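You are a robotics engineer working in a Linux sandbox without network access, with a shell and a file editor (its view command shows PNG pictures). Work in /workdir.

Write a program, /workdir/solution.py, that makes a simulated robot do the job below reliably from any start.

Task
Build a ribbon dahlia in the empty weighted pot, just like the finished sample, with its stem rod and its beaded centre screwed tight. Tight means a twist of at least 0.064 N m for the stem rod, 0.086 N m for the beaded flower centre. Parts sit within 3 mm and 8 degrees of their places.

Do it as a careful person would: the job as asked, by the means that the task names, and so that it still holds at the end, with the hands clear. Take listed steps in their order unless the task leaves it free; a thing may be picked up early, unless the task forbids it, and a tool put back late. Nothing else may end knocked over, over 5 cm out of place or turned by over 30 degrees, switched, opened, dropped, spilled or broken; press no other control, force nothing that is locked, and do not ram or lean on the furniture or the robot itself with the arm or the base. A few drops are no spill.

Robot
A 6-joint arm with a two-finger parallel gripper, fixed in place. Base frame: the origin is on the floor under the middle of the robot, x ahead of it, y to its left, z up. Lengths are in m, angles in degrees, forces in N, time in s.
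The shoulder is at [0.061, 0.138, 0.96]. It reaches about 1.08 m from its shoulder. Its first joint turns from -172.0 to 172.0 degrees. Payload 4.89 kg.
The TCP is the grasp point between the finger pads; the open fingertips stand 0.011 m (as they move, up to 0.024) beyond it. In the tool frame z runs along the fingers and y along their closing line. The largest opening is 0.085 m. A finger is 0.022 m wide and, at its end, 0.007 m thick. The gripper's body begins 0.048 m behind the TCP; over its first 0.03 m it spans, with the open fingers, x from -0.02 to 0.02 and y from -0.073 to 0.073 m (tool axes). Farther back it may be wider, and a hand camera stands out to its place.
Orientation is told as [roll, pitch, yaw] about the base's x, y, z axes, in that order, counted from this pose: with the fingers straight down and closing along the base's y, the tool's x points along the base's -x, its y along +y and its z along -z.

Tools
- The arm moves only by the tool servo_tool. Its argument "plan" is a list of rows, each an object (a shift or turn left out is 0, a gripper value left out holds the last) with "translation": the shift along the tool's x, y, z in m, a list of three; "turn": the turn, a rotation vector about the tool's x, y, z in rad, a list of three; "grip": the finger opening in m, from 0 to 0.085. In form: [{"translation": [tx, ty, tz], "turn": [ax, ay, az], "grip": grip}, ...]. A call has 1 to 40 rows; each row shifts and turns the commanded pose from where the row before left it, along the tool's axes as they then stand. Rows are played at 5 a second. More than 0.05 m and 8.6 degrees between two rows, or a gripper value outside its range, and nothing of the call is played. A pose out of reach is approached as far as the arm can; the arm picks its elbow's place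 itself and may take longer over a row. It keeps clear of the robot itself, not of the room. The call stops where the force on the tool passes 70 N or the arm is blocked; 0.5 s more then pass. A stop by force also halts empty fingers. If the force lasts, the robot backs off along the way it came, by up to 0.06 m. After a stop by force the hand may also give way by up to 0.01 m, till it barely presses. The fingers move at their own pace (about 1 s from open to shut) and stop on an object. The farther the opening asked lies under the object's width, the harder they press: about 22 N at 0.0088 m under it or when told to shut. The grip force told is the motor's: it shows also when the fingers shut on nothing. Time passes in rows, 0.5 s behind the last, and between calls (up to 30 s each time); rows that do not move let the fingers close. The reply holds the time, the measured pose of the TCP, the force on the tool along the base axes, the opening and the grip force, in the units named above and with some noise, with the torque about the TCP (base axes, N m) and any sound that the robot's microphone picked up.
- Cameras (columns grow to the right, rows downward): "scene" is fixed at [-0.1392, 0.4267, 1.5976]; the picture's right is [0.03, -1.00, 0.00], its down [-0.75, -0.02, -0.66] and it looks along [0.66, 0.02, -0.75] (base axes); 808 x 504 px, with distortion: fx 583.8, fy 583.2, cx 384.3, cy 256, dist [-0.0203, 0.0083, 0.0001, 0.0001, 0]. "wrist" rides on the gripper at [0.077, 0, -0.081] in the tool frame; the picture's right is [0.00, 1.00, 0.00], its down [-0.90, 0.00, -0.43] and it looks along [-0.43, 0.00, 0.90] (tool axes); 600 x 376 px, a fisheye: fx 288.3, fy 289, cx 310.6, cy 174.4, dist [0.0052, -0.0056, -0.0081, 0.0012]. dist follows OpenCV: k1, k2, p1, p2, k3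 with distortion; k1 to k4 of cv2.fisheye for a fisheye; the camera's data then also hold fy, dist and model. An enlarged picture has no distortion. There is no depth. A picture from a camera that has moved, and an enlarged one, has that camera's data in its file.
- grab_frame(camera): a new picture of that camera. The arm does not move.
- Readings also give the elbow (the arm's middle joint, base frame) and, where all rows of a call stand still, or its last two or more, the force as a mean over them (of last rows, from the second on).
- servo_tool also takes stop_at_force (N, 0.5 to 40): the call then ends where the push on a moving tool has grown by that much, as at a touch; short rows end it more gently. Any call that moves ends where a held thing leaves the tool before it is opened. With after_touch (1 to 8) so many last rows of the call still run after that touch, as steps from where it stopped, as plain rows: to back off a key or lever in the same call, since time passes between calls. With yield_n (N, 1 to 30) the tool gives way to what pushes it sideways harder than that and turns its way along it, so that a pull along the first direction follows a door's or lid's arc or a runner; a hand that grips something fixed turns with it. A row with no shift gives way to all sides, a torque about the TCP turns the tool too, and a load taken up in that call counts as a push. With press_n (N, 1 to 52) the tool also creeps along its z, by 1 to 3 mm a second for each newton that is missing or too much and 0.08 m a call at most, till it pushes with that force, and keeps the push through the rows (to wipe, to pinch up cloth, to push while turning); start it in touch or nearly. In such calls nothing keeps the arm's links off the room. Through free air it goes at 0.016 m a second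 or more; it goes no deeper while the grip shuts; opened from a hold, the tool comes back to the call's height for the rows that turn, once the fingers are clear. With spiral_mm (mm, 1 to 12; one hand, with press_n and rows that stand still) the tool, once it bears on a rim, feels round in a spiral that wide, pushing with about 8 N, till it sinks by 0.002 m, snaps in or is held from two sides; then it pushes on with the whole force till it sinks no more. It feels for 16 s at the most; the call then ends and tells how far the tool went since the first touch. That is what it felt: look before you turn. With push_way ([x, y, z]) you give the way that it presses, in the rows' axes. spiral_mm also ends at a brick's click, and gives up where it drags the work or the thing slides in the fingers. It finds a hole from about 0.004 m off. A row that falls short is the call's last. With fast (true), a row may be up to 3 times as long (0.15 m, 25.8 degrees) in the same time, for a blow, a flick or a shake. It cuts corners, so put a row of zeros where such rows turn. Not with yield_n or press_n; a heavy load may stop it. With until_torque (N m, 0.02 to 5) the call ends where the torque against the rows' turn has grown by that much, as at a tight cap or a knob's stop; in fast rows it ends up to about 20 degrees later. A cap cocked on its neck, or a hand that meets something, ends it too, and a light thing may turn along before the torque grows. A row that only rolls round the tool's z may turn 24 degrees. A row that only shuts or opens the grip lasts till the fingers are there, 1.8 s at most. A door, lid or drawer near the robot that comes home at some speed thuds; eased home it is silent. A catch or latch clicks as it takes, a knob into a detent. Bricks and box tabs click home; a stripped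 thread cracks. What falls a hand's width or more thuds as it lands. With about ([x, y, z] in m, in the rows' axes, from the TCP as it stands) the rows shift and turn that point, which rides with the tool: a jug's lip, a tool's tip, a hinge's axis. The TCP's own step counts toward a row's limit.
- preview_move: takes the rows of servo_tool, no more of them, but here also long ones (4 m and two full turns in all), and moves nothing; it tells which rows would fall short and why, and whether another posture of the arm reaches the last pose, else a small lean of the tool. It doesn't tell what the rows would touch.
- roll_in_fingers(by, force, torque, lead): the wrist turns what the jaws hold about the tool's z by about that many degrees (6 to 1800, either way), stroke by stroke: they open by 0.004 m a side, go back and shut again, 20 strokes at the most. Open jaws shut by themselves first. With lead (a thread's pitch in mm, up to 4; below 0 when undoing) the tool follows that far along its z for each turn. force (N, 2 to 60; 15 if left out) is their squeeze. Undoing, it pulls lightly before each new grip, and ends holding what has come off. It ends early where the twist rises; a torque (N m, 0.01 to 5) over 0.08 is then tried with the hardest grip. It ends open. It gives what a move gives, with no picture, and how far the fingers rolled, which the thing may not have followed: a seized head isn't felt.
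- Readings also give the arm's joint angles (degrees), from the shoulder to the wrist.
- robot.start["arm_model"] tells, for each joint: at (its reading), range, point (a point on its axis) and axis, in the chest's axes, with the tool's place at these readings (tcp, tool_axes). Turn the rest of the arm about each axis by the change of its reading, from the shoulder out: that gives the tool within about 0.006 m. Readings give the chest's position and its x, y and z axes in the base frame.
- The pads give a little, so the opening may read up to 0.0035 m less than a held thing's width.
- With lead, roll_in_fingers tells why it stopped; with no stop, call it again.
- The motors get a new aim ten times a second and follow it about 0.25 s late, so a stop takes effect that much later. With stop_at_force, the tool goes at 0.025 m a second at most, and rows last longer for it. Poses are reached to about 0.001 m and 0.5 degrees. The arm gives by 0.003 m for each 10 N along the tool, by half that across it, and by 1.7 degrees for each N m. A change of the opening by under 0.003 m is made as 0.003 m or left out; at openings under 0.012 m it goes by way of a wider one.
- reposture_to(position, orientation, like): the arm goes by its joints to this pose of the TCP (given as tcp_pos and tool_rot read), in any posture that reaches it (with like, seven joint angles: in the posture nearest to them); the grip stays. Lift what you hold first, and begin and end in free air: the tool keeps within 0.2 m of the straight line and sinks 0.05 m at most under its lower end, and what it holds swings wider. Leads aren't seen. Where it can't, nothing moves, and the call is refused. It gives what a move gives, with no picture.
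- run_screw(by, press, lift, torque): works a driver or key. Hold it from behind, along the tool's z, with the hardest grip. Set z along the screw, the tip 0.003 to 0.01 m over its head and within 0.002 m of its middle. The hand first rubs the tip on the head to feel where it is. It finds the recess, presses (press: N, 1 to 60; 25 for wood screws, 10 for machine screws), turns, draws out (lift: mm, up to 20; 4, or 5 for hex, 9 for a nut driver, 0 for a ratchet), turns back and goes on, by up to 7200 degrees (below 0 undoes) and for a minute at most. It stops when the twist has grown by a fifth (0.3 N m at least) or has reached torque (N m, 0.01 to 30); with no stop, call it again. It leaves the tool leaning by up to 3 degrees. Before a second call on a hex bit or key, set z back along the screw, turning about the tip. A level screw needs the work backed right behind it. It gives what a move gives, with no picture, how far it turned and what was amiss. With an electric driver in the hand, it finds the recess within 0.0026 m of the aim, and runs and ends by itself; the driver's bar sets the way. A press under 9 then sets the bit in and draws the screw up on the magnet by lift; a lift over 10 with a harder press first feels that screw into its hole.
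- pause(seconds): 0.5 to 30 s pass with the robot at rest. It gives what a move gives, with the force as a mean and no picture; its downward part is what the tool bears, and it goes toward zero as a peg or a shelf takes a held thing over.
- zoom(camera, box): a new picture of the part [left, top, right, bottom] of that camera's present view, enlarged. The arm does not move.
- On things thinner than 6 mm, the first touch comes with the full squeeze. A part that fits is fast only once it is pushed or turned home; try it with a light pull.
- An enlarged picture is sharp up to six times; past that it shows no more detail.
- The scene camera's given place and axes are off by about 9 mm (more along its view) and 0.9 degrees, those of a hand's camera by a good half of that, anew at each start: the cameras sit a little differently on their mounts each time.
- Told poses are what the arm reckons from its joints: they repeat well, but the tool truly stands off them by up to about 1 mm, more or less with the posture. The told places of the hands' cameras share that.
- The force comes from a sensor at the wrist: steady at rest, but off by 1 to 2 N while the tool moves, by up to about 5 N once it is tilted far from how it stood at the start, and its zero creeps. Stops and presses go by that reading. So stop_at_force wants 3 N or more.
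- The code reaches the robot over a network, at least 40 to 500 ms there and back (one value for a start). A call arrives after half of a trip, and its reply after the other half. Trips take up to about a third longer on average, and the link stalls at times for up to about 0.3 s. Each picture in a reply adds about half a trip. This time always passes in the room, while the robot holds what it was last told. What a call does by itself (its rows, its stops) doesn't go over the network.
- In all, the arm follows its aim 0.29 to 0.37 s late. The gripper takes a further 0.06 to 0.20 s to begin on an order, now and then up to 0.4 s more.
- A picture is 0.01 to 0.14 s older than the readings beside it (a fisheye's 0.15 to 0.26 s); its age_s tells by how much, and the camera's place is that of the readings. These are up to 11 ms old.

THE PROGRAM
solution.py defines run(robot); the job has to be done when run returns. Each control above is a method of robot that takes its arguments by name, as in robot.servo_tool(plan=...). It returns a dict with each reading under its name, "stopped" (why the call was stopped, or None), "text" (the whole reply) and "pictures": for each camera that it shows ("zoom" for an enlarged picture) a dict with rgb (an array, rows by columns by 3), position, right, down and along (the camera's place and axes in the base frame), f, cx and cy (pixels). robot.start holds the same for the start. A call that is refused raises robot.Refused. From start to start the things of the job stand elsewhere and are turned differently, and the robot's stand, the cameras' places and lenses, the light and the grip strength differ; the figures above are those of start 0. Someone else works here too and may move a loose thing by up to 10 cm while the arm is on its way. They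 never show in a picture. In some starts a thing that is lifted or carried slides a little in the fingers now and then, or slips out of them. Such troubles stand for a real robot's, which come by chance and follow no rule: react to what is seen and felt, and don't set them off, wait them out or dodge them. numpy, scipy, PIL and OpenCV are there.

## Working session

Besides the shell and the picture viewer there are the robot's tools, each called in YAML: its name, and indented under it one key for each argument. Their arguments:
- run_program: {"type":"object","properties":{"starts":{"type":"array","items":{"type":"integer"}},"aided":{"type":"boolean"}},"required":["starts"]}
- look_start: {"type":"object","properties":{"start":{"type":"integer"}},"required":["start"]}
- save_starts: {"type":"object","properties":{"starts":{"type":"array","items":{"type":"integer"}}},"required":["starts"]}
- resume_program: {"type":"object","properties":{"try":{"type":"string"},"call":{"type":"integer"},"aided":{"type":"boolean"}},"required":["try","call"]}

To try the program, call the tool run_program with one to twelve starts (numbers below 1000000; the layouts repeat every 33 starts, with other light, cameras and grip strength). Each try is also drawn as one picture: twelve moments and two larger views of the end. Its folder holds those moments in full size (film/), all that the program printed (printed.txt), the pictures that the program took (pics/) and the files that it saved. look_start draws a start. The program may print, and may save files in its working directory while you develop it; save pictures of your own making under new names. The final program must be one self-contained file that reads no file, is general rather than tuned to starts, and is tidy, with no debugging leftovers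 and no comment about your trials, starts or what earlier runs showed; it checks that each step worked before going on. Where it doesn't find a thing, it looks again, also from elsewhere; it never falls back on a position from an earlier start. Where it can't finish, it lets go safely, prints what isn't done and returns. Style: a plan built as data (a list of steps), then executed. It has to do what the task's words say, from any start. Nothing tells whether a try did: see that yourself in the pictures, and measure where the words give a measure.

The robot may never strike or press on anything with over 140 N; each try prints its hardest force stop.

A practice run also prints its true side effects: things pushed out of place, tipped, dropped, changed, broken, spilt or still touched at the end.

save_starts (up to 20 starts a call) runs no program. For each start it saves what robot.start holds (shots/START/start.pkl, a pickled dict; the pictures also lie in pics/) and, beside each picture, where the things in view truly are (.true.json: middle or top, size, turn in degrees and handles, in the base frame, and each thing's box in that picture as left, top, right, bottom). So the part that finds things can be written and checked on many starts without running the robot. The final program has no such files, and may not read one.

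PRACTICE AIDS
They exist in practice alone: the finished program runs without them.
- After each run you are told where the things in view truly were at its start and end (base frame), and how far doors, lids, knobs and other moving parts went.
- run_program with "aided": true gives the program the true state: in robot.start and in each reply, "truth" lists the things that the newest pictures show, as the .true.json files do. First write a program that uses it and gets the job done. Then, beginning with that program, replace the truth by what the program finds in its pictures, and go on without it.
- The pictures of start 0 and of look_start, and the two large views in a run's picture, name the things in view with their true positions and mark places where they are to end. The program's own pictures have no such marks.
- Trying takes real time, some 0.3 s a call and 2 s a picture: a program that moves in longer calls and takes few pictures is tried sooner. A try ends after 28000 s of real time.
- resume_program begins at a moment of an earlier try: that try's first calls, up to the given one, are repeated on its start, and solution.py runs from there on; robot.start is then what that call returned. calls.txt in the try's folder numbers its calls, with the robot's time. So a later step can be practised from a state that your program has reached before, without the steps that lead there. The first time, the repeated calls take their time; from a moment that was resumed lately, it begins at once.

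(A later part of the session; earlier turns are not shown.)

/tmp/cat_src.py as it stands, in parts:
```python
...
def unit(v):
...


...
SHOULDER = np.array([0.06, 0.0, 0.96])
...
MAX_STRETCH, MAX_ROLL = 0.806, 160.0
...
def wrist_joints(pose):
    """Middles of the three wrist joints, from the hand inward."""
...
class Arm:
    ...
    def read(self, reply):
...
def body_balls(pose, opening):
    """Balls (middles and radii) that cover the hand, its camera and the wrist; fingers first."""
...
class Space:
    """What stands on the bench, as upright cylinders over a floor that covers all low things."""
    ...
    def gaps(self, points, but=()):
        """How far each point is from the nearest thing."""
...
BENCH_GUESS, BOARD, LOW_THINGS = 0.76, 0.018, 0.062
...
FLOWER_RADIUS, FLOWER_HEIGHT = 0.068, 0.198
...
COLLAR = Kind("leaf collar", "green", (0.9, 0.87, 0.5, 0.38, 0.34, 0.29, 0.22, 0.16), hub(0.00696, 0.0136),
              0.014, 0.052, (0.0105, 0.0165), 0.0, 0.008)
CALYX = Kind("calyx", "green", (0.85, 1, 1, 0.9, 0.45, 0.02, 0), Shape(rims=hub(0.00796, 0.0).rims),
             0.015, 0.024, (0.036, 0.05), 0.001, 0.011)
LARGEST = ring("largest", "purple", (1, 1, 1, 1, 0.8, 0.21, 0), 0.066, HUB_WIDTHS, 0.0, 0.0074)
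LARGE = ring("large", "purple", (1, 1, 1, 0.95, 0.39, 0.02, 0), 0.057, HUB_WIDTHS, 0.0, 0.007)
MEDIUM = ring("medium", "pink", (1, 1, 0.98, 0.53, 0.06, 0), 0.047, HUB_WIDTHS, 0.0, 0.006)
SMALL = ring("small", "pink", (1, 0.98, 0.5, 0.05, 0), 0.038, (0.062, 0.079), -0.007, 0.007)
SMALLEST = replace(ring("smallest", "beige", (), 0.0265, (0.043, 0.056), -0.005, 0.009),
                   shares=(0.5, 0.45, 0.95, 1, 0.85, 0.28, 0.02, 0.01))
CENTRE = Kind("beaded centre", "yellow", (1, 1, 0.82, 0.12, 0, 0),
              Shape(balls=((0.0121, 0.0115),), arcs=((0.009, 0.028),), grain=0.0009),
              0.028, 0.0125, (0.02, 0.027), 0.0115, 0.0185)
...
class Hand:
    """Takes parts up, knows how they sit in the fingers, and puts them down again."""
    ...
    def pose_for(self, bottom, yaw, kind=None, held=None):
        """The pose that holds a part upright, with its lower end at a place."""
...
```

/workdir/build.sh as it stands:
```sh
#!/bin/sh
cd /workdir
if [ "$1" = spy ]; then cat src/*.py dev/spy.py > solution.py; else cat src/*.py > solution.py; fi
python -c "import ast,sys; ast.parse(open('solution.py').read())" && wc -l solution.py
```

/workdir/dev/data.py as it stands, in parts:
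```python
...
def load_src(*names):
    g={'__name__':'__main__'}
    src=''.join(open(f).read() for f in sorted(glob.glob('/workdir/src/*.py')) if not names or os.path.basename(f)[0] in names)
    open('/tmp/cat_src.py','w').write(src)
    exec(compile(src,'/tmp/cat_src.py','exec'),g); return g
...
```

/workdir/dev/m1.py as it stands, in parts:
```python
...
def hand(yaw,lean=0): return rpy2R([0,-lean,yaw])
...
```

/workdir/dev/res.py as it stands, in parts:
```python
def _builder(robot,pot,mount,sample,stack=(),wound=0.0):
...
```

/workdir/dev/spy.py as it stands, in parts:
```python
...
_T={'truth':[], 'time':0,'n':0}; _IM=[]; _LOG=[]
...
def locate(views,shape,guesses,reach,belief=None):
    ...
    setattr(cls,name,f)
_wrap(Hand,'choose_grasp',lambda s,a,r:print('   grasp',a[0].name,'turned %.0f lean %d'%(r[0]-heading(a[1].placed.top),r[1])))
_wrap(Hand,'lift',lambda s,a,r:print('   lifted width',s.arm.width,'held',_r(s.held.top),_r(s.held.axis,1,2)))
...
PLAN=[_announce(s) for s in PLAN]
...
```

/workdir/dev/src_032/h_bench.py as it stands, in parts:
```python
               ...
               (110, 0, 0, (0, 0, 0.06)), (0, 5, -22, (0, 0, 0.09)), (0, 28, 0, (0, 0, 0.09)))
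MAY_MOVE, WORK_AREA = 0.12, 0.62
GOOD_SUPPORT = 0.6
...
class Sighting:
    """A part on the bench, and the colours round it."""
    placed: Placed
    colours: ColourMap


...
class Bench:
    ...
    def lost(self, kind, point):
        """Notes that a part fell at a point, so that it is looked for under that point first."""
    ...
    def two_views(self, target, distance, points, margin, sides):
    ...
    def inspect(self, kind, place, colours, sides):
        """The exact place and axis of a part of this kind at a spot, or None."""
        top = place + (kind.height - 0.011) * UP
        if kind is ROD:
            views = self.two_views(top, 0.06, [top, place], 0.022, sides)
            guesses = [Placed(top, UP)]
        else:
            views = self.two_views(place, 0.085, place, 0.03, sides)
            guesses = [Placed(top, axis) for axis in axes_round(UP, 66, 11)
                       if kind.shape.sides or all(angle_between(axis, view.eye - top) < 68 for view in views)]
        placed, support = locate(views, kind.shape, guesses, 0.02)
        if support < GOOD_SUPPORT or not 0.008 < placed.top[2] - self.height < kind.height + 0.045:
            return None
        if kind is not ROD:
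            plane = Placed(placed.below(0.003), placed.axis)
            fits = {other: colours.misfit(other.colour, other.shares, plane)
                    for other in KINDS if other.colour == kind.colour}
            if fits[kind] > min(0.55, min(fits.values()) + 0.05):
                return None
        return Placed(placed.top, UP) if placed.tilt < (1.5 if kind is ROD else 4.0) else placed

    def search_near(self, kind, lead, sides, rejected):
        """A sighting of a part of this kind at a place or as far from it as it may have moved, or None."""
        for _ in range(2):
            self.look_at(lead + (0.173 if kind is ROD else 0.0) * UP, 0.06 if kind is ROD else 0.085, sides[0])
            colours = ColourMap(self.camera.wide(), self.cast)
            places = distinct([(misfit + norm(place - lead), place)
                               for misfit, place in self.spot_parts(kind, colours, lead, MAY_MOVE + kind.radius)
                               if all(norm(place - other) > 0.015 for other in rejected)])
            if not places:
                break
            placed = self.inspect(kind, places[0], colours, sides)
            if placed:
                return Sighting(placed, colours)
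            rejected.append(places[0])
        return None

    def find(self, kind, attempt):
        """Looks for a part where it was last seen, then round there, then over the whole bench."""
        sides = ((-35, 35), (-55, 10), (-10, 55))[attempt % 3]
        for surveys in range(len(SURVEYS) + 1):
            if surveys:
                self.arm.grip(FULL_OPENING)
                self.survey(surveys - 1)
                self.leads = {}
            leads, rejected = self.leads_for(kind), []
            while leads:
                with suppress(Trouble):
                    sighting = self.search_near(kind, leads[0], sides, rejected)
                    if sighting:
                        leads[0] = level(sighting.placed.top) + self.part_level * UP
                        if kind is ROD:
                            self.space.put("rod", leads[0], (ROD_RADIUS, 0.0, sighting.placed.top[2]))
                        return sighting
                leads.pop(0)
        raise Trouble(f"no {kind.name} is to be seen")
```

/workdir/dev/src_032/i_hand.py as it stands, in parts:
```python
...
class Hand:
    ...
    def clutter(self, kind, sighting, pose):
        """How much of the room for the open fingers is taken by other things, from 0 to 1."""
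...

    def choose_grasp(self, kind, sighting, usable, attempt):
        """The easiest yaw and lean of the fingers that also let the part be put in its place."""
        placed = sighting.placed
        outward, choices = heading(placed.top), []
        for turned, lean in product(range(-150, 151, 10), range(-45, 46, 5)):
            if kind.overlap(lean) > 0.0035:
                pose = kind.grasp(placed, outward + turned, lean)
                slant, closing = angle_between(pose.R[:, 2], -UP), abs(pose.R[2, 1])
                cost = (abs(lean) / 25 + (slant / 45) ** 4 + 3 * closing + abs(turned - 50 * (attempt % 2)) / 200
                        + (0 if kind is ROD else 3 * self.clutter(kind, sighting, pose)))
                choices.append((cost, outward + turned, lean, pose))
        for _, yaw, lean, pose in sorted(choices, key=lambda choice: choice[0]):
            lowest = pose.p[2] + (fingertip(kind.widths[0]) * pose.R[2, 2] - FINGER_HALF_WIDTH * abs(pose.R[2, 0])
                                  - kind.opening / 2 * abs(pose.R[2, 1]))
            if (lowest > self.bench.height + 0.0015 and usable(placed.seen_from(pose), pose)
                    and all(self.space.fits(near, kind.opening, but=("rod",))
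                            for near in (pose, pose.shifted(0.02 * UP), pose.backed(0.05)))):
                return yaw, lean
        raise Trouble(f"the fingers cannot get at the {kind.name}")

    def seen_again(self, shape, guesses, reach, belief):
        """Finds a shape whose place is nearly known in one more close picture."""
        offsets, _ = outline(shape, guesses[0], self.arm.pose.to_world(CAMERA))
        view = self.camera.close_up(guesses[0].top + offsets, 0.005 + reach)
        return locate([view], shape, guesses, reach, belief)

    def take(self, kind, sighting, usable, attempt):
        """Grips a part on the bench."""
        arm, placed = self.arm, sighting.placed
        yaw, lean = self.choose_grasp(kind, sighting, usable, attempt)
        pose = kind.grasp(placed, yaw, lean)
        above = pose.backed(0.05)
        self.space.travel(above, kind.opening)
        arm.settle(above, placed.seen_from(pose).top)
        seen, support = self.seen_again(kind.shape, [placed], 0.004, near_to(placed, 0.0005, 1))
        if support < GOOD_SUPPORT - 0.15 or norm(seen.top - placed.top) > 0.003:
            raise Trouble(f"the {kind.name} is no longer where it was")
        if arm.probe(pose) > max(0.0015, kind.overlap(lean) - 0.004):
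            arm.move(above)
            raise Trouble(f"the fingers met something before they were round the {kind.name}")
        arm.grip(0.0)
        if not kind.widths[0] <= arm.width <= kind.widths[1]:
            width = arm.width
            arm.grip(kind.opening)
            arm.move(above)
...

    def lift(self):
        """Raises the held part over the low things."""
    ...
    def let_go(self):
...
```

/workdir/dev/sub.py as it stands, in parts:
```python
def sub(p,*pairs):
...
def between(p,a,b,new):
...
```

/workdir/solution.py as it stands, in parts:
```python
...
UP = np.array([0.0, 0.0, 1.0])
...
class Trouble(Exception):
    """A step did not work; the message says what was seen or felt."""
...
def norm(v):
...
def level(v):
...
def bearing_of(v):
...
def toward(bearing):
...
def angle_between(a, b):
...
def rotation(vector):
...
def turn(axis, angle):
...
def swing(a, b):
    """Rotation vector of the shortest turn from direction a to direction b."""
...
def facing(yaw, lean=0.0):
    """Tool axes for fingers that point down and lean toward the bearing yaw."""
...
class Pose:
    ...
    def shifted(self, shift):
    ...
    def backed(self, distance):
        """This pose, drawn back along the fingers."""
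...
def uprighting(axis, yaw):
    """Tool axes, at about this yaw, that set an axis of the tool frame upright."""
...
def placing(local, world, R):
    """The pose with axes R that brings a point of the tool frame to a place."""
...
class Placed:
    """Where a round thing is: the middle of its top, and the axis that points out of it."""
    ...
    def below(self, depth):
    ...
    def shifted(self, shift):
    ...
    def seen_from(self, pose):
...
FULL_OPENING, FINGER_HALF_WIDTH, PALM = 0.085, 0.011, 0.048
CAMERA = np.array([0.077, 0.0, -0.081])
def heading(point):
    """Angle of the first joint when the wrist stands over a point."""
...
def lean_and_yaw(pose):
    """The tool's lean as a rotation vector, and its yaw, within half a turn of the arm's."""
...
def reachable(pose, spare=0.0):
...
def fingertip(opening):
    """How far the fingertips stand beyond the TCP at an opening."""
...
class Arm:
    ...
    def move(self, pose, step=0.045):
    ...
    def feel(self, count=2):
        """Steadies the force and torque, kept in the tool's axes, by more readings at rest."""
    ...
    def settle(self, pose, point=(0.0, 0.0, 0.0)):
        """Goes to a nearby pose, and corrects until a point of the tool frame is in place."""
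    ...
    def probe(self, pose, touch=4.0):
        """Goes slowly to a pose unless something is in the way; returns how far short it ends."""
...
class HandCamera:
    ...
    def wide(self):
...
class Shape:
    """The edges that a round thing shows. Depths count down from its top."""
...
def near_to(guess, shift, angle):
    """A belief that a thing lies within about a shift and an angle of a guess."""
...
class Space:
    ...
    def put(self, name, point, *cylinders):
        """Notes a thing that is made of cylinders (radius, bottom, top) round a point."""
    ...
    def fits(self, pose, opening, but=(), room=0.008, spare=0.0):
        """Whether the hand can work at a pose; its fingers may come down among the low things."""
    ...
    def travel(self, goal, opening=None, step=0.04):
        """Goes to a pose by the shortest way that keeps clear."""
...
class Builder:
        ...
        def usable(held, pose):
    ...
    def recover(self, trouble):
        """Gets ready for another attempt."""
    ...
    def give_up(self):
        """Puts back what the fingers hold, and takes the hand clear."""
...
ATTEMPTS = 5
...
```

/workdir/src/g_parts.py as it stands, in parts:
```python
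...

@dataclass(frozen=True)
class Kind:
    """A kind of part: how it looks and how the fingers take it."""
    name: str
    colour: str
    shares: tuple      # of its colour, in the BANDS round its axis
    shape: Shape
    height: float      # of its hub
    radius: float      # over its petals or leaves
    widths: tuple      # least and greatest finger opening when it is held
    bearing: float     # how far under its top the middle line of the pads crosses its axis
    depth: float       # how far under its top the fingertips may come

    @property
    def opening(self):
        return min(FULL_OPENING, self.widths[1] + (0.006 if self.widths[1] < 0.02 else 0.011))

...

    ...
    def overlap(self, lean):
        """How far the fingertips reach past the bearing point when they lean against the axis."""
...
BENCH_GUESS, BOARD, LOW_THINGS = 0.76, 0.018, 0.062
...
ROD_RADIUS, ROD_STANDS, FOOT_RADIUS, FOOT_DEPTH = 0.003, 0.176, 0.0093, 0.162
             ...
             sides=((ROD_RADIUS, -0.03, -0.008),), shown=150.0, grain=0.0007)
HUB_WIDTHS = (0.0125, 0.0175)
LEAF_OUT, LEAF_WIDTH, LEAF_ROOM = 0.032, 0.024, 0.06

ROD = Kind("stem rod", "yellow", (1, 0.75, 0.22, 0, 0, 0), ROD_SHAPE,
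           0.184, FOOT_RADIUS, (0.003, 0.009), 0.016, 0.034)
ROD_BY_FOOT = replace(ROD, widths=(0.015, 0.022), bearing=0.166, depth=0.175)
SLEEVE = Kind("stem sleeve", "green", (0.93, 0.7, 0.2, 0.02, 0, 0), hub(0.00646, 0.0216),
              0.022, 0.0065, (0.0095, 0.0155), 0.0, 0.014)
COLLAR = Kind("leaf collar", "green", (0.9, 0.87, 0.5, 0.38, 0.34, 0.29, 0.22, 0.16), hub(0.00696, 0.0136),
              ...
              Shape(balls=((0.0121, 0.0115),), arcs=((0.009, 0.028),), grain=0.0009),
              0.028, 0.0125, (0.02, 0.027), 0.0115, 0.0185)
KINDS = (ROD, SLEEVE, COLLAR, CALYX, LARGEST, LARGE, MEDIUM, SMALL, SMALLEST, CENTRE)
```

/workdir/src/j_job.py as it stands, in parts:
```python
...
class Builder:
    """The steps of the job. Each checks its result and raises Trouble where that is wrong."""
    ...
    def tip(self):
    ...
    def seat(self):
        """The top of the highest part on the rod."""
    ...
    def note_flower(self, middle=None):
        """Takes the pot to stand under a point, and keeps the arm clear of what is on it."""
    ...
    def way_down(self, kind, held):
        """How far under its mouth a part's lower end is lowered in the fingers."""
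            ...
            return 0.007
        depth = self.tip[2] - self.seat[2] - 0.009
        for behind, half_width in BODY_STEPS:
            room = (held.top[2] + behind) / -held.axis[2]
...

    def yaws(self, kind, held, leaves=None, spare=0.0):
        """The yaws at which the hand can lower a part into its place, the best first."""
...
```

```bash
cd /workdir && python - <<'E'
import sys; sys.path.insert(0,'dev')
from sub import *
sub('src/g_parts.py',
('''@dataclass(frozen=True)
class Kind:''','''@dataclass(frozen=True)
class OnSide:
    """How a part that has fallen over looks, and where a corner of the fingertips takes it."""
    shape: Shape   # its depths count from the middle of the part's colour
    middle: float  # from the part's top to that middle
    along: float   # from the part's top to the corner
    under: float   # from the part's axis down to the corner

    def grasp(self, placed, slant):
        return placing([-FINGER_HALF_WIDTH, 0, fingertip(0.0)], placed.below(self.along) - self.under * UP,
                       facing(bearing_of(placed.axis), -slant))


@dataclass(frozen=True)
class Kind:'''),
('''    depth: float       # how far under its top the fingertips may come
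''','''    depth: float       # how far under its top the fingertips may come
    on_side: OnSide = None
'''),
('''HUB_WIDTHS = (0.0125, 0.0175)
''','''FALLEN_ROD = OnSide(Shape(arcs=((FOOT_RADIUS, -0.007), (FOOT_RADIUS, 0.007)), grain=0.0006,
                          sides=((ROD_RADIUS, -0.032, -0.012), (FOOT_RADIUS, -0.006, 0.006))), 0.169, 0.11, 0.005)
FALLEN_SLEEVE = OnSide(Shape(arcs=((0.00646, -0.011), (0.00646, 0.011)), sides=((0.00646, -0.01, 0.01),)),
                       0.011, 0.006, 0.005)
FALLEN_CENTRE = OnSide(Shape(balls=((0.0121, 0.0),), arcs=((0.009, 0.0165),), sides=((0.009, 0.0095, 0.016),),
                             grain=0.0009), 0.0115, 0.011, 0.009)
HUB_WIDTHS = (0.0125, 0.0175)
'''),
("0.184, FOOT_RADIUS, (0.003, 0.009), 0.016, 0.034)","0.184, FOOT_RADIUS, (0.003, 0.009), 0.016, 0.034, FALLEN_ROD)"),
("0.022, 0.0065, (0.0095, 0.0155), 0.0, 0.014)","0.022, 0.0065, (0.0095, 0.0155), 0.0, 0.014, FALLEN_SLEEVE)"),
("0.028, 0.0125, (0.02, 0.027), 0.0115, 0.0185)","0.028, 0.0125, (0.02, 0.027), 0.0115, 0.0185, FALLEN_CENTRE)"))

sub('src/h_bench.py',
('''    """A part on the bench, and the colours round it."""
    placed: Placed
    colours: ColourMap
''','''    """A part on the bench, how well its outline fits, and the colours round it."""
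    placed: Placed
    support: float
    colours: ColourMap
    fallen: bool = False
'''),
('''"""The exact place and axis of a part of this kind at a spot, or None."""''','''"""A sighting of a part of this kind that stands or leans at a spot, or None."""'''),
('''        return Placed(placed.top, UP) if placed.tilt < (1.5 if kind is ROD else 4.0) else placed

    def search_near(self, kind, lead, sides, rejected):
''','''        upright = placed.tilt < (1.5 if kind is ROD else 4.0)
        return Sighting(Placed(placed.top, UP) if upright else placed, support, colours)

    def inspect_fallen(self, kind, place, colours, sides):
        """A sighting of a part of this kind that lies on its side at a spot, or None."""
        views = self.two_views(place, 0.085, place, 0.04, sides)
        ways = range(-90, 90, 10) if kind is SLEEVE else range(0, 360, 10)
        guesses = [Placed(place, toward(heading(place) + way)) for way in ways]
        placed, support = locate(views, kind.on_side.shape, guesses, 0.02)
        if support < GOOD_SUPPORT - 0.1 or abs(placed.tilt - 90) > 20 or not 0.003 < placed.top[2] - self.height < 0.05:
            return None
        return Sighting(Placed(placed.below(-kind.on_side.middle), placed.axis), support, colours, fallen=True)

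    def search_near(self, kind, lead, sides, rejected, may_lie):
'''),
('''            placed = self.inspect(kind, places[0], colours, sides)
            if placed:
                return Sighting(placed, colours)
''','''            sightings = [self.inspect(kind, places[0], colours, sides),
                         may_lie and self.inspect_fallen(kind, places[0], colours, sides)]
            if any(sightings):
                self.leads[kind][0] = places[0]
                return max(filter(None, sightings), key=lambda sighting: sighting.support)
'''),
('''                    sighting = self.search_near(kind, leads[0], sides, rejected)
                    if sighting:
                        leads[0] = level(sighting.placed.top) + self.part_level * UP
                        if kind is ROD:
                            self.space.put("rod", leads[0], (ROD_RADIUS, 0.0, sighting.placed.top[2]))
                        return sighting
''','''                    sighting = self.search_near(kind, leads[0], sides, rejected, kind.on_side and attempt > 0)
                    if sighting:
                        if kind is ROD:
                            self.space.put("rod", sighting.placed.top, (ROD_RADIUS, 0.0, sighting.placed.top[2]))
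                        return sighting
'''))

between('src/i_hand.py','    def choose_grasp(self','    def seen_again(','''    def grasps(self, kind, sighting, attempt):
        """Poses that take a part, the easiest first, each with how far short of it the fingers may end."""
        placed = sighting.placed
        if sighting.fallen:
            return [(kind.on_side.grasp(placed, slant), 0.003) for slant in (45, 35, 25)]
        outward, choices = heading(placed.top), []
        for turned, lean in product(range(-150, 151, 10), range(-45, 46, 5)):
            pose = kind.grasp(placed, outward + turned, lean)
            slant, closing = angle_between(pose.R[:, 2], -UP), abs(pose.R[2, 1])
            lowest = pose.p[2] + (fingertip(kind.widths[0]) * pose.R[2, 2] - FINGER_HALF_WIDTH * abs(pose.R[2, 0])
                                  - kind.opening / 2 * closing)
            if kind.overlap(lean) > 0.0035 and lowest > self.bench.height + 0.0015:
                cost = (abs(lean) / 25 + (slant / 45) ** 4 + 3 * closing + abs(turned - 50 * (attempt % 2)) / 200
                        + (0 if kind is ROD else 3 * self.clutter(kind, sighting, pose)))
                choices.append((cost, pose, max(0.0015, kind.overlap(lean) - 0.004)))
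        return [choice[1:] for choice in sorted(choices, key=lambda choice: choice[0])]

    def choose_grasp(self, kind, sighting, usable, attempt):
        """The easiest grasp that the hand has room for, and that lets the part be put in its place."""
        for pose, slack in self.grasps(kind, sighting, attempt):
            if (all(self.space.fits(near, kind.opening, but=("rod",))
                    for near in (pose, pose.shifted(0.02 * UP), pose.backed(0.05)))
                    and usable(sighting.placed.seen_from(pose), pose)):
                return pose, slack
        raise Trouble(f"the fingers cannot get at the {kind.name}")

''')
sub('src/i_hand.py',
('''        yaw, lean = self.choose_grasp(kind, sighting, usable, attempt)
        pose = kind.grasp(placed, yaw, lean)
        above = pose.backed(0.05)
        self.space.travel(above, kind.opening)
        arm.settle(above, placed.seen_from(pose).top)
        seen, support = self.seen_again(kind.shape, [placed], 0.004, near_to(placed, 0.0005, 1))
        if support < GOOD_SUPPORT - 0.15 or norm(seen.top - placed.top) > 0.003:
            raise Trouble(f"the {kind.name} is no longer where it was")
        if arm.probe(pose) > max(0.0015, kind.overlap(lean) - 0.004):
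''','''        pose, slack = self.choose_grasp(kind, sighting, usable, attempt)
        shape, mark = (kind.on_side.shape, kind.on_side.middle) if sighting.fallen else (kind.shape, 0.0)
        above, shown = pose.backed(0.05), Placed(placed.below(mark), placed.axis)
        self.space.travel(above, kind.opening)
        arm.settle(above, shown.seen_from(pose).top)
        seen, support = self.seen_again(shape, [shown], 0.004, near_to(shown, 0.0005, 1))
        if support < GOOD_SUPPORT - 0.15 or norm(seen.top - shown.top) > 0.003:
            raise Trouble(f"the {kind.name} is no longer where it was")
        if arm.probe(pose) > slack:
'''))
sub('dev/spy.py',("print('   grasp',a[0].name,'turned %.0f lean %d'%(r[0]-heading(a[1].placed.top),r[1]))","print('   grasp',a[0].name,'FALLEN'*a[1].fallen,'turned %.0f lean %.0f'%(lean_and_yaw(r[0])[1]-heading(a[1].placed.top),np.degrees(np.arcsin(-a[1].placed.seen_from(r[0]).axis[0]))))"))
E
cat >> dev/res.py <<'E'

def _topple(b,kind,turned,tilt=55,shift=(0,0,0),rise=0.012):
    """test helper: lets the part fall over with its top toward outward+turned"""
    b.attempt=0; hand=b.hand
    s=b.bench.find(kind,0); hand.take(kind,s,lambda h,p:h.axis[0]<-0.3,0); hand.lift()
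    foot=hand.origin.below(kind.height)+shift; foot[2]=b.bench.height+BOARD
    way=heading(foot)+turned; axis=turn(toward(way+90),tilt)@UP; poses=[]
    for spin in sorted(range(-180,180,15),key=abs):
        R=rotation(swing(UP,axis))@uprighting(hand.held.axis,way+spin)
        poses.append(placing(hand.held.below(kind.height),foot+rise*UP,R))
    pose=next(p for p in poses if b.space.fits(p,kind.opening) and reachable(p.shifted(0.05*UP)))
    b.space.travel(pose.shifted(0.05*UP)); b.arm.move(pose,step=0.01)
    hand.let_go(); b.arm.feel(3); b.arm.move(b.arm.aim.backed(0.05)); b.bench.lost(kind,foot)
    b.camera.wide(); print('   toppled',[(t['centre'],t.get('tilt')) for t in _T['truth'] if t['name'].split()[-1]==kind.name.split()[-1]])

def _go_on(b,names,first=1):
    for step in names:
        for b.attempt in range(first,ATTEMPTS):
            try:
                step.action(b,*step.details); break
            except Trouble as t:
                print(step.name,t)
                with suppress(Trouble): b.recover(t)
        else: b.give_up(); print('GAVE UP'); return False
        first=0
    return True
E
grep "== " runs/031_start441/log.txt | head -6
./build.sh spy && cat dev/res.py >> solution.py && cat >> solution.py <<'E'

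def _run(robot):
    b=_builder(robot,[594.0,594.5,812.8],([-1.1,-0.5,-1.1],[0.21,0.86,0.21]),np.array([0.838,0.632,0]),[ROD],2200)
    _topple(b,SLEEVE,70)
    _go_on(b,PLAN[4:6])
    _topple(b,SLEEVE,-20)
    _go_on(b,PLAN[6:9])
E
```

```text
== find the empty pot (call 1, t 0) 
== stand the stem rod in the pot (call 33, t 50) pot:-54.0
== screw the stem rod down (call 73, t 141) pot:-53.0 rod:-164.0
== tighten the stem rod (call 153, t 328) pot:-54.0 rod:177.0
== slide the stem sleeve on the rod (call 199, t 389) pot:-62.0 rod:107.0
== slide the stem sleeve on the rod (call 217, t 418) pot:-62.0 rod:107.0
1877 solution.py
```

resume_program:
  try: "031_start441"
  call: 199
  aided: true

```text
start 441: the program ran to its end; ended at 433 s after 31 calls; force stops 0; side effects: none; picture: runs/037_start441/film.png
truly, at the start (base frame, m): weighted pot middle [0.594, 0.592, 0.786], turned -54.0 degrees; stem sleeve middle [0.651, 0.445, 0.789], turned -51.0 degrees; leaf collar middle [0.73, 0.329, 0.785], turned -51.0 degrees; stem sleeve middle [0.682, 0.406, 0.789], turned -51.0 degrees; leaf collar middle [0.805, 0.312, 0.785], turned -51.0 degrees; calyx middle [0.42, 0.625, 0.785], turned 157.0 degrees; largest petal ring middle [0.352, 0.876, 0.785], turned -133.0 degrees; large petal ring middle [0.51, 0.703, 0.787], turned 44.0 degrees; medium petal ring middle [0.741, 0.484, 0.789], turned -51.0 degrees; small petal ring middle [0.824, 0.398, 0.79], turned -51.0 degrees; smallest petal ring middle [0.369, 0.696, 0.789], turned -45.0 degrees; stem rod middle [0.897, 0.322, 0.862], turned -51.0 degrees; beaded flower centre middle [0.8, 0.244, 0.792], turned -51.0 degrees; stem parts board middle [0.772, 0.382, 0.769], turned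 -51.0 degrees
truly, at the end (base frame, m): weighted pot middle [0.594, 0.595, 0.786], turned -62.0 degrees; stem sleeve middle [0.656, 0.434, 0.789], turned -24.0 degrees; leaf collar middle [0.73, 0.329, 0.785], turned -51.0 degrees; stem sleeve middle [0.682, 0.406, 0.789], turned -51.0 degrees; leaf collar middle [0.805, 0.312, 0.785], turned -51.0 degrees; calyx middle [0.42, 0.625, 0.785], turned 157.0 degrees; largest petal ring middle [0.352, 0.876, 0.785], turned -133.0 degrees; large petal ring middle [0.51, 0.703, 0.787], turned 44.0 degrees; medium petal ring middle [0.741, 0.484, 0.789], turned -51.0 degrees; small petal ring middle [0.823, 0.398, 0.79], turned -51.0 degrees; smallest petal ring middle [0.369, 0.696, 0.789], turned -45.0 degrees; stem rod middle [0.594, 0.595, 0.896], turned 107.0 degrees; beaded flower centre middle [0.8, 0.244, 0.792], turned -51.0 degrees; stem parts board middle [0.772, 0.382, 0.769], turned -51.0 degrees; finished dahlia middle [0.835, 0.625, 0.884], turned -57.0 degrees; ribbon offcut middle [0.901, 0.55, 0.761], its own corners [[0.883, 0.546, 0.762], [0.9, 0.536, 0.762], [0.914, 0.557, 0.761], [0.907, 0.561, 0.761]], 100% lying open
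c31 !! [31 t433] stopped in row 6: the held thing left the tool; the commanded pose is now the measured one [] [0.6471, 0.4524, 0.8629] [-1.3, 0
, in _run
    _topple(b,SLEEVE,70)
    ~~~~~~~^^^^^^^^^^^^^
  File "solution.py", line 1899, in _topple
    b.space.travel(pose.shifted(0.05*UP)); b.arm.move(pose,step=0.01)
    ~~~~~~~~~~~~~~^^^^^^^^^^^^^^^^^^^^^^^
  File "solution.py", line 762, in travel
    arm.follow(steps + [goal, goal])
    ~~~~~~~~~~^^^^^^^^^^^^^^^^^^^^^^
  File "solution.py", line 244, in follow
    raise Trouble(f"the arm did not get there ({reply['stopped'] or 'out of reach'})")
<run_path>.Trouble: the arm did not get there (stopped in row 6: the held thing left the tool; the commanded pose is now the measured one)
```

```bash
cd /workdir && cp dev/solution_032.py solution.py; cat $(ls -d runs/* | tail -1)/log.txt | cut -c1-220
```

```text
     0 inspect     c21 su 0.95 top [650.7, 445.7, 801.3] tilt 0.2 off [0.2, -1.1, 0.5] | stem sleeve d[0.3, -0.7] z[0.778, 0.8] tilt 0
   grasp stem sleeve  turned 0 lean 20
     2 take        c27 su 0.94 top [651.4, 446.0, 800.5] tilt 0.1 off [0.7, 0.3, -0.7] | stem sleeve d[-0.4, -1.0] z[0.778, 0.8] tilt 0
   lifted width 0.0127 held [0.0, 0.0, 13.3] [-0.34, 0.0, -0.94]
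!! [31 t433] stopped in row 6: the held thing left the tool; the commanded pose is now the measured one [] [0.6471, 0.4524, 0.8629] [-1.3, 0.1, 0.5] 0.0
 Traceback (most recent call last):
  File "solution.py", line 1872, in run
    try: _run(_Robot(robot))
         ~~~~^^^^^^^^^^^^^^^
  File "solution.py", line 1917, in _run
    _topple(b,SLEEVE,70)
    ~~~~~~~^^^^^^^^^^^^^
  File "solution.py", line 1899, in _topple
    b.space.travel(pose.shifted(0.05*UP)); b.arm.move(pose,step=0.01)
    ~~~~~~~~~~~~~~^^^^^^^^^^^^^^^^^^^^^^^
  File "solution.py", line 762, in travel
    arm.follow(steps + [goal, goal])
    ~~~~~~~~~~^^^^^^^^^^^^^^^^^^^^^^
  File "solution.py", line 244, in follow
    raise Trouble(f"the arm did not get there ({reply['stopped'] or 'out of reach'})")
<run_path>.Trouble: the arm did not get there (stopped in row 6: the held thing left the tool; the commanded pose is now the measured one)
```

```bash
cd /workdir && cat >> dev/res.py <<'E'

_topple1=_topple
def _topple(b,*a,**k):
    for _ in range(3):
        try: return _topple1(b,*a,**k)
        except Trouble as t: print('helper',t); b.recover(t)
E
./build.sh spy && cat dev/res.py >> solution.py && cat >> solution.py <<'E'

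def _run(robot):
    b=_builder(robot,[594.0,594.5,812.8],([-1.1,-0.5,-1.1],[0.21,0.86,0.21]),np.array([0.838,0.632,0]),[ROD],2200)
    _topple(b,SLEEVE,70)
    _go_on(b,PLAN[4:6])
    _topple(b,SLEEVE,-20)
    _go_on(b,PLAN[6:9])
E
```

```text
1877 solution.py
```

resume_program:
  try: "031_start441"
  call: 199
  aided: true

```text
start 441: the program ran to its end; ended at 626 s after 153 calls; force stops 0; side effects: none; picture: runs/038_start441/film.png
truly, at the start (base frame, m): weighted pot middle [0.594, 0.592, 0.786], turned -54.0 degrees; stem sleeve middle [0.651, 0.445, 0.789], turned -51.0 degrees; leaf collar middle [0.73, 0.329, 0.785], turned -51.0 degrees; stem sleeve middle [0.682, 0.406, 0.789], turned -51.0 degrees; leaf collar middle [0.805, 0.312, 0.785], turned -51.0 degrees; calyx middle [0.42, 0.625, 0.785], turned 157.0 degrees; largest petal ring middle [0.352, 0.876, 0.785], turned -133.0 degrees; large petal ring middle [0.51, 0.703, 0.787], turned 44.0 degrees; medium petal ring middle [0.741, 0.484, 0.789], turned -51.0 degrees; small petal ring middle [0.824, 0.398, 0.79], turned -51.0 degrees; smallest petal ring middle [0.369, 0.696, 0.789], turned -45.0 degrees; stem rod middle [0.897, 0.322, 0.862], turned -51.0 degrees; beaded flower centre middle [0.8, 0.244, 0.792], turned -51.0 degrees; stem parts board middle [0.772, 0.382, 0.769], turned -51.0 degrees
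truly, at the end (base frame, m): weighted pot middle [0.594, 0.595, 0.786], turned -62.0 degrees; stem sleeve middle [0.646, 0.464, 0.785], turned 10.0 degrees; leaf collar middle [0.73, 0.329, 0.785], turned -51.0 degrees; stem sleeve middle [0.698, 0.411, 0.784], turned -78.0 degrees; leaf collar middle [0.805, 0.312, 0.785], turned -51.0 degrees; calyx middle [0.42, 0.625, 0.785], turned 157.0 degrees; largest petal ring middle [0.352, 0.876, 0.785], turned -133.0 degrees; large petal ring middle [0.51, 0.703, 0.787], turned 44.0 degrees; medium petal ring middle [0.741, 0.484, 0.789], turned -51.0 degrees; small petal ring middle [0.823, 0.398, 0.79], turned -51.0 degrees; smallest petal ring middle [0.369, 0.696, 0.789], turned -45.0 degrees; stem rod middle [0.594, 0.595, 0.896], turned 107.0 degrees; beaded flower centre middle [0.8, 0.244, 0.792], turned -51.0 degrees; stem parts board middle [0.772, 0.382, 0.769], turned -51.0 degrees; finished dahlia middle [0.835, 0.625, 0.884], turned -57.0 degrees
c46 slide the stem sleeve on the rod the fingers cannot get at the stem sleeve
c57 slide the stem sleeve on the rod the fingers cannot get at the stem sleeve
c68 slide the stem sleeve on the rod the fingers cannot get at the stem sleeve
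c79 slide the stem sleeve on the rod the fingers cannot get at the stem sleeve
c81 GAVE UP
c118 slide the stem sleeve on the rod the fingers cannot get at the stem sleeve
c129 slide the stem sleeve on the rod the fingers cannot get at the stem sleeve
c140 slide the stem sleeve on the rod the fingers cannot get at the stem sleeve
c151 slide the stem sleeve on the rod the fingers cannot get at the stem sleeve
c153 GAVE UP
```

```bash
cd /workdir && cp dev/solution_032.py solution.py; cat $(ls -d runs/* | tail -1)/log.txt | cut -c1-200
```

```text
     0 inspect     c21 su 0.95 top [650.9, 445.7, 801.0] tilt 0.5 off [0.4, 1.8, 0.2] | stem sleeve d[0.1, -0.7] z[0.778, 0.8] tilt 0
   grasp stem sleeve  turned -0 lean 20
     2 take        c25 su 0.95 top [651.3, 445.9, 800.5] tilt 0.2 off [0.4, 0.2, -0.5] | stem sleeve d[-0.3, -0.9] z[0.778, 0.8] tilt 0
   lifted width 0.0127 held [-0.3, 0.0, 12.9] [-0.34, 0.0, -0.94]
   toppled [([0.646, 0.464, 0.785], 90), ([0.682, 0.406, 0.789], 0)]
== slide the stem sleeve on the rod (call 36, t 441) pot:-62.0 rod:107.0
     3 inspect     c42 su 0.51 top [642.1, 474.7, 792.7] tilt 66.6 off [-5.3, 13.0, -8.1] | stem sleeve d[3.9, -10.7] z[0.777, 0.792] tilt 90
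     5 inspect_fallen c46 su 0.93 top [647.0, 464.5, 783.9] tilt 90.4 off [-0.4, 2.8, -5.9] | stem sleeve d[-1.0, -0.5] z[0.777, 0.792] tilt 90
slide the stem sleeve on the rod the fingers cannot get at the stem sleeve
== slide the stem sleeve on the rod (call 47, t 462) pot:-62.0 rod:107.0
     7 inspect     c53 su 0.52 top [643.6, 477.0, 788.1] tilt 68.1 off [1.2, 9.8, -12.7] | stem sleeve d[2.4, -13.0] z[0.777, 0.792] tilt 90
     9 inspect_fallen c57 su 0.95 top [646.5, 464.3, 785.4] tilt 91.9 off [4.1, -2.9, -4.4] | stem sleeve d[-0.5, -0.3] z[0.777, 0.792] tilt 90
slide the stem sleeve on the rod the fingers cannot get at the stem sleeve
== slide the stem sleeve on the rod (call 58, t 477) pot:-62.0 rod:107.0
    11 inspect     c64 su 0.55 top [646.2, 452.6, 792.8] tilt 70.9 off [-0.2, -8.1, -8.0] | stem sleeve d[-0.2, 11.4] z[0.777, 0.792] tilt 90
    13 inspect_fallen c68 su 0.93 top [646.7, 464.4, 784.7] tilt 91.3 off [0.3, 3.7, -5.1] | stem sleeve d[-0.7, -0.4] z[0.777, 0.792] tilt 90
slide the stem sleeve on the rod the fingers cannot get at the stem sleeve
== slide the stem sleeve on the rod (call 69, t 494) pot:-62.0 rod:107.0
    15 inspect     c75 su 0.51 top [643.3, 458.8, 777.7] tilt 72.3 off [-4.1, -2.9, -23.1] | stem sleeve d[2.7, 5.2] z[0.777, 0.792] tilt 90
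    17 inspect_fallen c79 su 0.92 top [646.8, 464.3, 784.5] tilt 89.2 off [-0.5, 2.6, -5.3] | stem sleeve d[-0.8, -0.3] z[0.777, 0.792] tilt 90
slide the stem sleeve on the rod the fingers cannot get at the stem sleeve
GAVE UP
    19 inspect     c87 su 0.55 top [646.2, 452.6, 792.5] tilt 70.8 off [-0.6, -8.6, -8.3] | stem sleeve d[-0.2, 11.4] z[0.777, 0.792] tilt 90
    21 inspect     c93 su 0.95 top [682.4, 406.8, 800.3] tilt 0.1 off [-2.0, 2.6, -0.5] | stem sleeve d[-0.4, -0.8] z[0.778, 0.8] tilt 0
   grasp stem sleeve  turned -10 lean 20
    23 take        c97 su 0.94 top [682.9, 406.8, 800.4] tilt 0.3 off [0.5, 0.0, 0.1] | stem sleeve d[-0.9, -0.8] z[0.778, 0.8] tilt 0
   lifted width 0.0127 held [-0.2, 0.0, 12.8] [-0.35, 0.0, -0.94]
   toppled [([0.646, 0.464, 0.785], 90), ([0.698, 0.411, 0.784], 90)]
== slide the stem sleeve on the rod (call 108, t 555) pot:-62.0 rod:107.0
    24 inspect     c114 su 0.58 top [710.0, 414.4, 788.8] tilt 63.3 off [17.6, 3.6, -12.0] | stem sleeve d[-12.0, -3.4] z[0.776, 0.793] tilt 90
    26 inspect_fallen c118 su 0.94 top [697.3, 412.2, 785.1] tilt 91.1 off [4.9, 1.4, -4.7] | stem sleeve d[0.7, -1.2] z[0.776, 0.793] tilt 90
slide the stem sleeve on the rod the fingers cannot get at the stem sleeve
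== slide the stem sleeve on the rod (call 119, t 573) pot:-62.0 rod:107.0
    28 inspect     c125 su 0.51 top [709.8, 414.7, 789.3] tilt 66.3 off [10.4, 4.4, -11.5] | stem sleeve d[-11.8, -3.7] z[0.776, 0.793] tilt 90
    30 inspect_fallen c129 su 0.92 top [697.3, 411.8, 785.5] tilt 91.9 off [-2.1, 1.6, -4.3] | stem sleeve d[0.7, -0.8] z[0.776, 0.793] tilt 90
slide the stem sleeve on the rod the fingers cannot get at the stem sleeve
== slide the stem sleeve on the rod (call 130, t 589) pot:-62.0 rod:107.0
    32 inspect     c136 su 0.54 top [708.4, 414.6, 791.5] tilt 66.2 off [8.0, 3.3, -9.3] | stem sleeve d[-10.4, -3.6] z[0.776, 0.793] tilt 90
    34 inspect_fallen c140 su 0.93 top [697.3, 411.9, 785.4] tilt 90.9 off [-3.1, 0.7, -4.4] | stem sleeve d[0.7, -0.9] z[0.776, 0.793] tilt 90
slide the stem sleeve on the rod the fingers cannot get at the stem sleeve
== slide the stem sleeve on the rod (call 141, t 606) pot:-62.0 rod:107.0
    36 inspect     c147 su 0.63 top [709.7, 414.3, 789.3] tilt 67.3 off [9.8, 2.0, -11.5] | stem sleeve d[-11.7, -3.3] z[0.776, 0.793] tilt 90
    38 inspect_fallen c151 su 0.93 top [697.5, 412.2, 784.9] tilt 91.0 off [-2.4, 0.0, -4.9] | stem sleeve d[0.5, -1.2] z[0.776, 0.793] tilt 90
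slide the stem sleeve on the rod the fingers cannot get at the stem sleeve
GAVE UP
```

```bash
cd /workdir/dev && cat > t_lie.py <<'E'
from data import *
globals().update(load_src())
class A: pass
def builder(pot,samp,stack):
    b=Builder.__new__(Builder); b.arm=A(); b.space=Space(b.arm,0.76+LOW_THINGS); b.bench=A(); b.bench.pot=np.array([*pot,0.812]); b.bench.height=0.76
    b.hand=Hand(b.arm,None,b.space,b.bench); b.stack=stack; b.note_flower(); b.space.put('sample',samp,(FLOWER_RADIUS+0.01,0.0,0.812+FLOWER_HEIGHT)); return b
def why(b,pose,opening):
    m,r=body_balls(pose,opening)
    if not reachable(pose):
        last,middle,first=wrist_joints(pose)
        return 'R' if norm(first-SHOULDER)>=MAX_STRETCH else 'r' if abs(pose.R[:,2]@unit(middle-first))<0.85 else 's'
    if (b.space.gaps(m,('floor',))-r).min()<=0.008: return 'T'
    h=m[4:,2]-r[4:]
    if h.min()<=b.space.floor-0.025: return 'F' if np.argmin(h)<6 else 'W'
    return '.'
if __name__=='__main__':
  for kind,xy,z,stack,tilt in ((SLEEVE,(0.647,0.464),0.7845,[ROD],90),(SLEEVE,(0.697,0.412),0.7845,[ROD],90),(CENTRE,(0.80,0.244),0.79,[ROD,SLEEVE,COLLAR,SLEEVE,COLLAR,CALYX,LARGEST,LARGE,MEDIUM,SMALL,SMALLEST],80),(ROD,(0.897,0.322),0.787,[],92)):
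    b=builder((0.594,0.595),(0.838,0.632),stack); mid=np.array([*xy,z])
    print(kind.name,'pick by bearing -180..170 | yaws at pot')
    for slant in (45,35,25,15,0,-15):
        s=''
        for t in range(-180,180,10):
            w=heading(mid)+t; ax=turn(toward(w+90),tilt)@UP; pl=Placed(mid+kind.on_side.middle*ax,ax); pose=kind.on_side.grasp(pl,slant)
            s+=max(why(b,p,kind.opening) for p in (pose,pose.shifted(0.02*UP),pose.backed(0.05)))
        held=pl.seen_from(pose)
        print('%3d'%slant,s,[int(y-heading(b.bench.pot)) for y in sorted(b.yaws(kind,held,spare=0.006))])
E
python t_lie.py
```

```text
stem sleeve pick by bearing -180..170 | yaws at pot
 45 rrr...........RRRRRRRRRRTTTTT.....rr [-90, -75, -60, -45, -30, -15, 0, 15, 30, 45, 60, 75, 90, 105]
 35 rr.............RRTRRRTR..TTTT......r [-90, -75, -60, -45, -30, -15, 0, 15, 30, 45, 60, 75, 90]
 25 rr.......................TTTT......r []
 15 rr.................................r []
  0 rrr...............................rr [-30, -15, 0, 15, 30]
-15 rrr....TTT........................rr []
stem sleeve pick by bearing -180..170 | yaws at pot
 45 rrr..........RRRRRRRRRRRT..TTT....rr [-90, -75, -60, -45, -30, -15, 0, 15, 30, 45, 60, 75, 90, 105]
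 35 rr.............RRRRRRRTT...........r [-90, -75, -60, -45, -30, -15, 0, 15, 30, 45, 60, 75, 90]
 25 rr.................................r []
 15 rr.................................r []
  0 rrr...............................rr []
-15 rrr...............................rr []
beaded centre pick by bearing -180..170 | yaws at pot
 45 rrr..........RRRRRRRRRRRRR........rr [-90, -80, -70, -60, -50, -40, -30, -20, -10, 0, 10, 20, 30, 40, 50, 60, 70, 80, 90, 100, 110]
 35 rr............RRRRRRRRRRR..........r [-90, -80, -70, -60, -50, -40, -30, -20, -10, 0, 10, 20, 30, 40, 50, 60, 70, 80, 90, 100]
 25 rr...............RRRRR.............r [-90, -80, -70, -60, -50, -40, -30, -20, -10, 0, 10, 20, 30, 40, 50, 60, 70, 80, 90, 100]
 15 rr.................................r [-50, -40, -30, -20, -10, 0, 10, 20, 30, 40, 50, 100]
  0 rrr...............................rr [-40, -30, -20, -10, 0, 10, 20, 30, 40]
-15 rrr...............................rr [-40, -30, -20, -10, 0, 10, 20, 30, 40]
stem rod pick by bearing -180..170 | yaws at pot
 45 rrr.......RRRRRRRRRRRRRRRRRRRT....rr [-100, -90, -80, -70, -60, -50, -40, -30, -20, -10, 0, 10, 20, 30, 40, 50, 60, 70, 80, 90, 100, 110]
 35 rr........RRRRRRRRRRRRRRRRRRR......r [-90, -80, -70, -60, -50, -40, -30, -20, -10, 0, 10, 20, 30, 40, 50, 60, 70, 80, 90, 100, 110]
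 25 rr........RRRRRRRRRRRRRRRRRRR......r [-50, -40, -30, -20, -10, 0, 10, 20, 30, 40, 50, 100]
 15 rr........RRRRRRRRRRRRRRRRRR.......r []
  0 rr.........RRRRRRRRRRRRRRRRR.......r []
-15 RRRRRRRRR.....................RRRRRR []
```

```bash
cd /workdir/dev && cat > t_lie2.py <<'E'
exec(open('t_lie.py').read().split("if __name__")[0])
b=builder((0.594,0.595),(0.838,0.632),[ROD]); kind=SLEEVE
for slant in (35,30,25,20,15):
    pl=Placed(np.array([0.65,0.46,0.7845]),toward(30)); held=pl.seen_from(kind.on_side.grasp(pl,slant))
    out=heading(b.bench.pot); wd=b.way_down(kind,held)
    print(slant,round(wd,3),[''.join(why(b,b.hand.pose_for(b.tip-d*UP,out+t,kind,held),kind.opening) for t in range(-90,91,30)) for d in (wd,wd-0.02,wd-0.04,wd-0.06)])
E
python t_lie2.py
```

```text
35 0.153 ['TTTTTTT', 'TTTTTTT', 'TTTTTTT', 'TTTTTTT']
30 0.153 ['TTTTTTT', 'TTTTTTT', 'TTTTTTT', 'TTTTTTT']
25 0.153 ['ssTTTss', 'ssTTTss', 'ssTTTss', 'ssTTTss']
20 0.153 ['ssTTTss', 'ssTTTss', 'ssTTTss', 'ssTTTss']
15 0.153 ['ssTTTss', 'ssTTTss', 'ssTTTss', 'RsTTTss']
```

```bash
cd /workdir/dev && sed -i "s/b.space.gaps(m,('floor',))/b.space.gaps(m,('floor','flower'))/; s/b.space.floor-0.025:/b.space.floor-0.019:/" t_lie.py && python t_lie2.py
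```

```text
35 0.153 ['.......', '.......', '.......', '.......']
30 0.153 ['.......', '.......', '.......', '.......']
25 0.153 ['ssFFFss', 'ss...ss', 'ss...ss', 'ss...ss']
20 0.153 ['ssFFFss', 'ssFFFss', 'ss...ss', 'ss...ss']
15 0.153 ['ssFWFss', 'ssFWFss', 'ss...ss', 'Rs...ss']
```

```bash
cd /workdir && python - <<'E'
import sys; sys.path.insert(0,'dev')
from sub import *
sub('src/i_hand.py',("for slant in (45, 35, 25)]","for slant in (45, 35, 25, 15)]"))
sub('src/h_bench.py',("""        ways = range(-90, 90, 10) if kind is SLEEVE else range(0, 360, 10)
""","""        ways = SLEEVE_TOPS if kind is SLEEVE else range(0, 360, 10)
"""),
("MAY_MOVE, WORK_AREA","# Either end of a fallen sleeve may be its top; the arm takes it best with its top at these bearings.\nSLEEVE_TOPS = (*range(-30, 31, 10), *range(100, 141, 10), *range(-140, -89, 10))\nMAY_MOVE, WORK_AREA"))
sub('src/j_job.py',("""        depth = self.tip[2] - self.seat[2] - 0.009
""","""        camera_over = (CAMERA - held.below(kind.height)) @ held.axis
        depth = self.tip[2] - max(self.seat[2] + 0.009, self.space.floor + 0.015 - camera_over)
"""))
E
./build.sh spy && cat dev/res.py >> solution.py && cat >> solution.py <<'E'

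def _run(robot):
    b=_builder(robot,[594.0,594.5,812.8],([-1.1,-0.5,-1.1],[0.21,0.86,0.21]),np.array([0.838,0.632,0]),[ROD],2200)
    _topple(b,SLEEVE,70)
    if not _go_on(b,PLAN[4:6]): return
    _topple(b,SLEEVE,-20)
    _go_on(b,PLAN[6:9])
E
```

```text
1880 solution.py
```

resume_program:
  try: "031_start441"
  call: 199
  aided: true

```text
start 441: the program ran to its end; ended at 2220 s after 1264 calls; force stops 0; side effects: none; picture: runs/039_start441/film.png
truly, at the start (base frame, m): weighted pot middle [0.594, 0.592, 0.786], turned -54.0 degrees; stem sleeve middle [0.651, 0.445, 0.789], turned -51.0 degrees; leaf collar middle [0.73, 0.329, 0.785], turned -51.0 degrees; stem sleeve middle [0.682, 0.406, 0.789], turned -51.0 degrees; leaf collar middle [0.805, 0.312, 0.785], turned -51.0 degrees; calyx middle [0.42, 0.625, 0.785], turned 157.0 degrees; largest petal ring middle [0.352, 0.876, 0.785], turned -133.0 degrees; large petal ring middle [0.51, 0.703, 0.787], turned 44.0 degrees; medium petal ring middle [0.741, 0.484, 0.789], turned -51.0 degrees; small petal ring middle [0.824, 0.398, 0.79], turned -51.0 degrees; smallest petal ring middle [0.369, 0.696, 0.789], turned -45.0 degrees; stem rod middle [0.897, 0.322, 0.862], turned -51.0 degrees; beaded flower centre middle [0.8, 0.244, 0.792], turned -51.0 degrees; stem parts board middle [0.772, 0.382, 0.769], turned -51.0 degrees
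truly, at the end (base frame, m): weighted pot middle [0.586, 0.59, 0.786], turned -59.0 degrees; stem sleeve middle [0.586, 0.59, 0.837], turned 154.0 degrees; leaf collar middle [0.586, 0.59, 0.855], turned -38.0 degrees; leaf collar middle [0.754, 0.375, 0.785], turned 6.0 degrees; calyx middle [0.42, 0.625, 0.785], turned 157.0 degrees; largest petal ring middle [0.352, 0.876, 0.785], turned -133.0 degrees; large petal ring middle [0.51, 0.703, 0.787], turned 44.0 degrees; medium petal ring middle [0.741, 0.484, 0.789], turned -51.0 degrees; small petal ring middle [0.823, 0.398, 0.79], turned -51.0 degrees; smallest petal ring middle [0.369, 0.696, 0.789], turned -45.0 degrees; stem rod middle [0.586, 0.59, 0.896], turned 109.0 degrees; beaded flower centre middle [0.8, 0.244, 0.792], turned -51.0 degrees; stem parts board middle [0.772, 0.382, 0.769], turned -51.0 degrees
c214 helper the arm did not get there (out of reach)
c460 helper no stem sleeve is to be seen
c672 helper no stem sleeve is to be seen
c703 !! [703 t1411] stopped in row 5: the held thing left the tool; the commanded pose is now the measured one [] [0.7031, 0.4131, 0.8566] [1.3, 
c703 slide the stem sleeve on the rod the arm did not get there (stopped in row 5: the held thing left the tool; the commanded pose is now the me
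c804 slide the stem sleeve on the rod the stem sleeve does not go on the rod
c900 slide the stem sleeve on the rod the stem sleeve is not on the rod
c1262 slide the stem sleeve on the rod no stem sleeve is to be seen
c1264 GAVE UP
```

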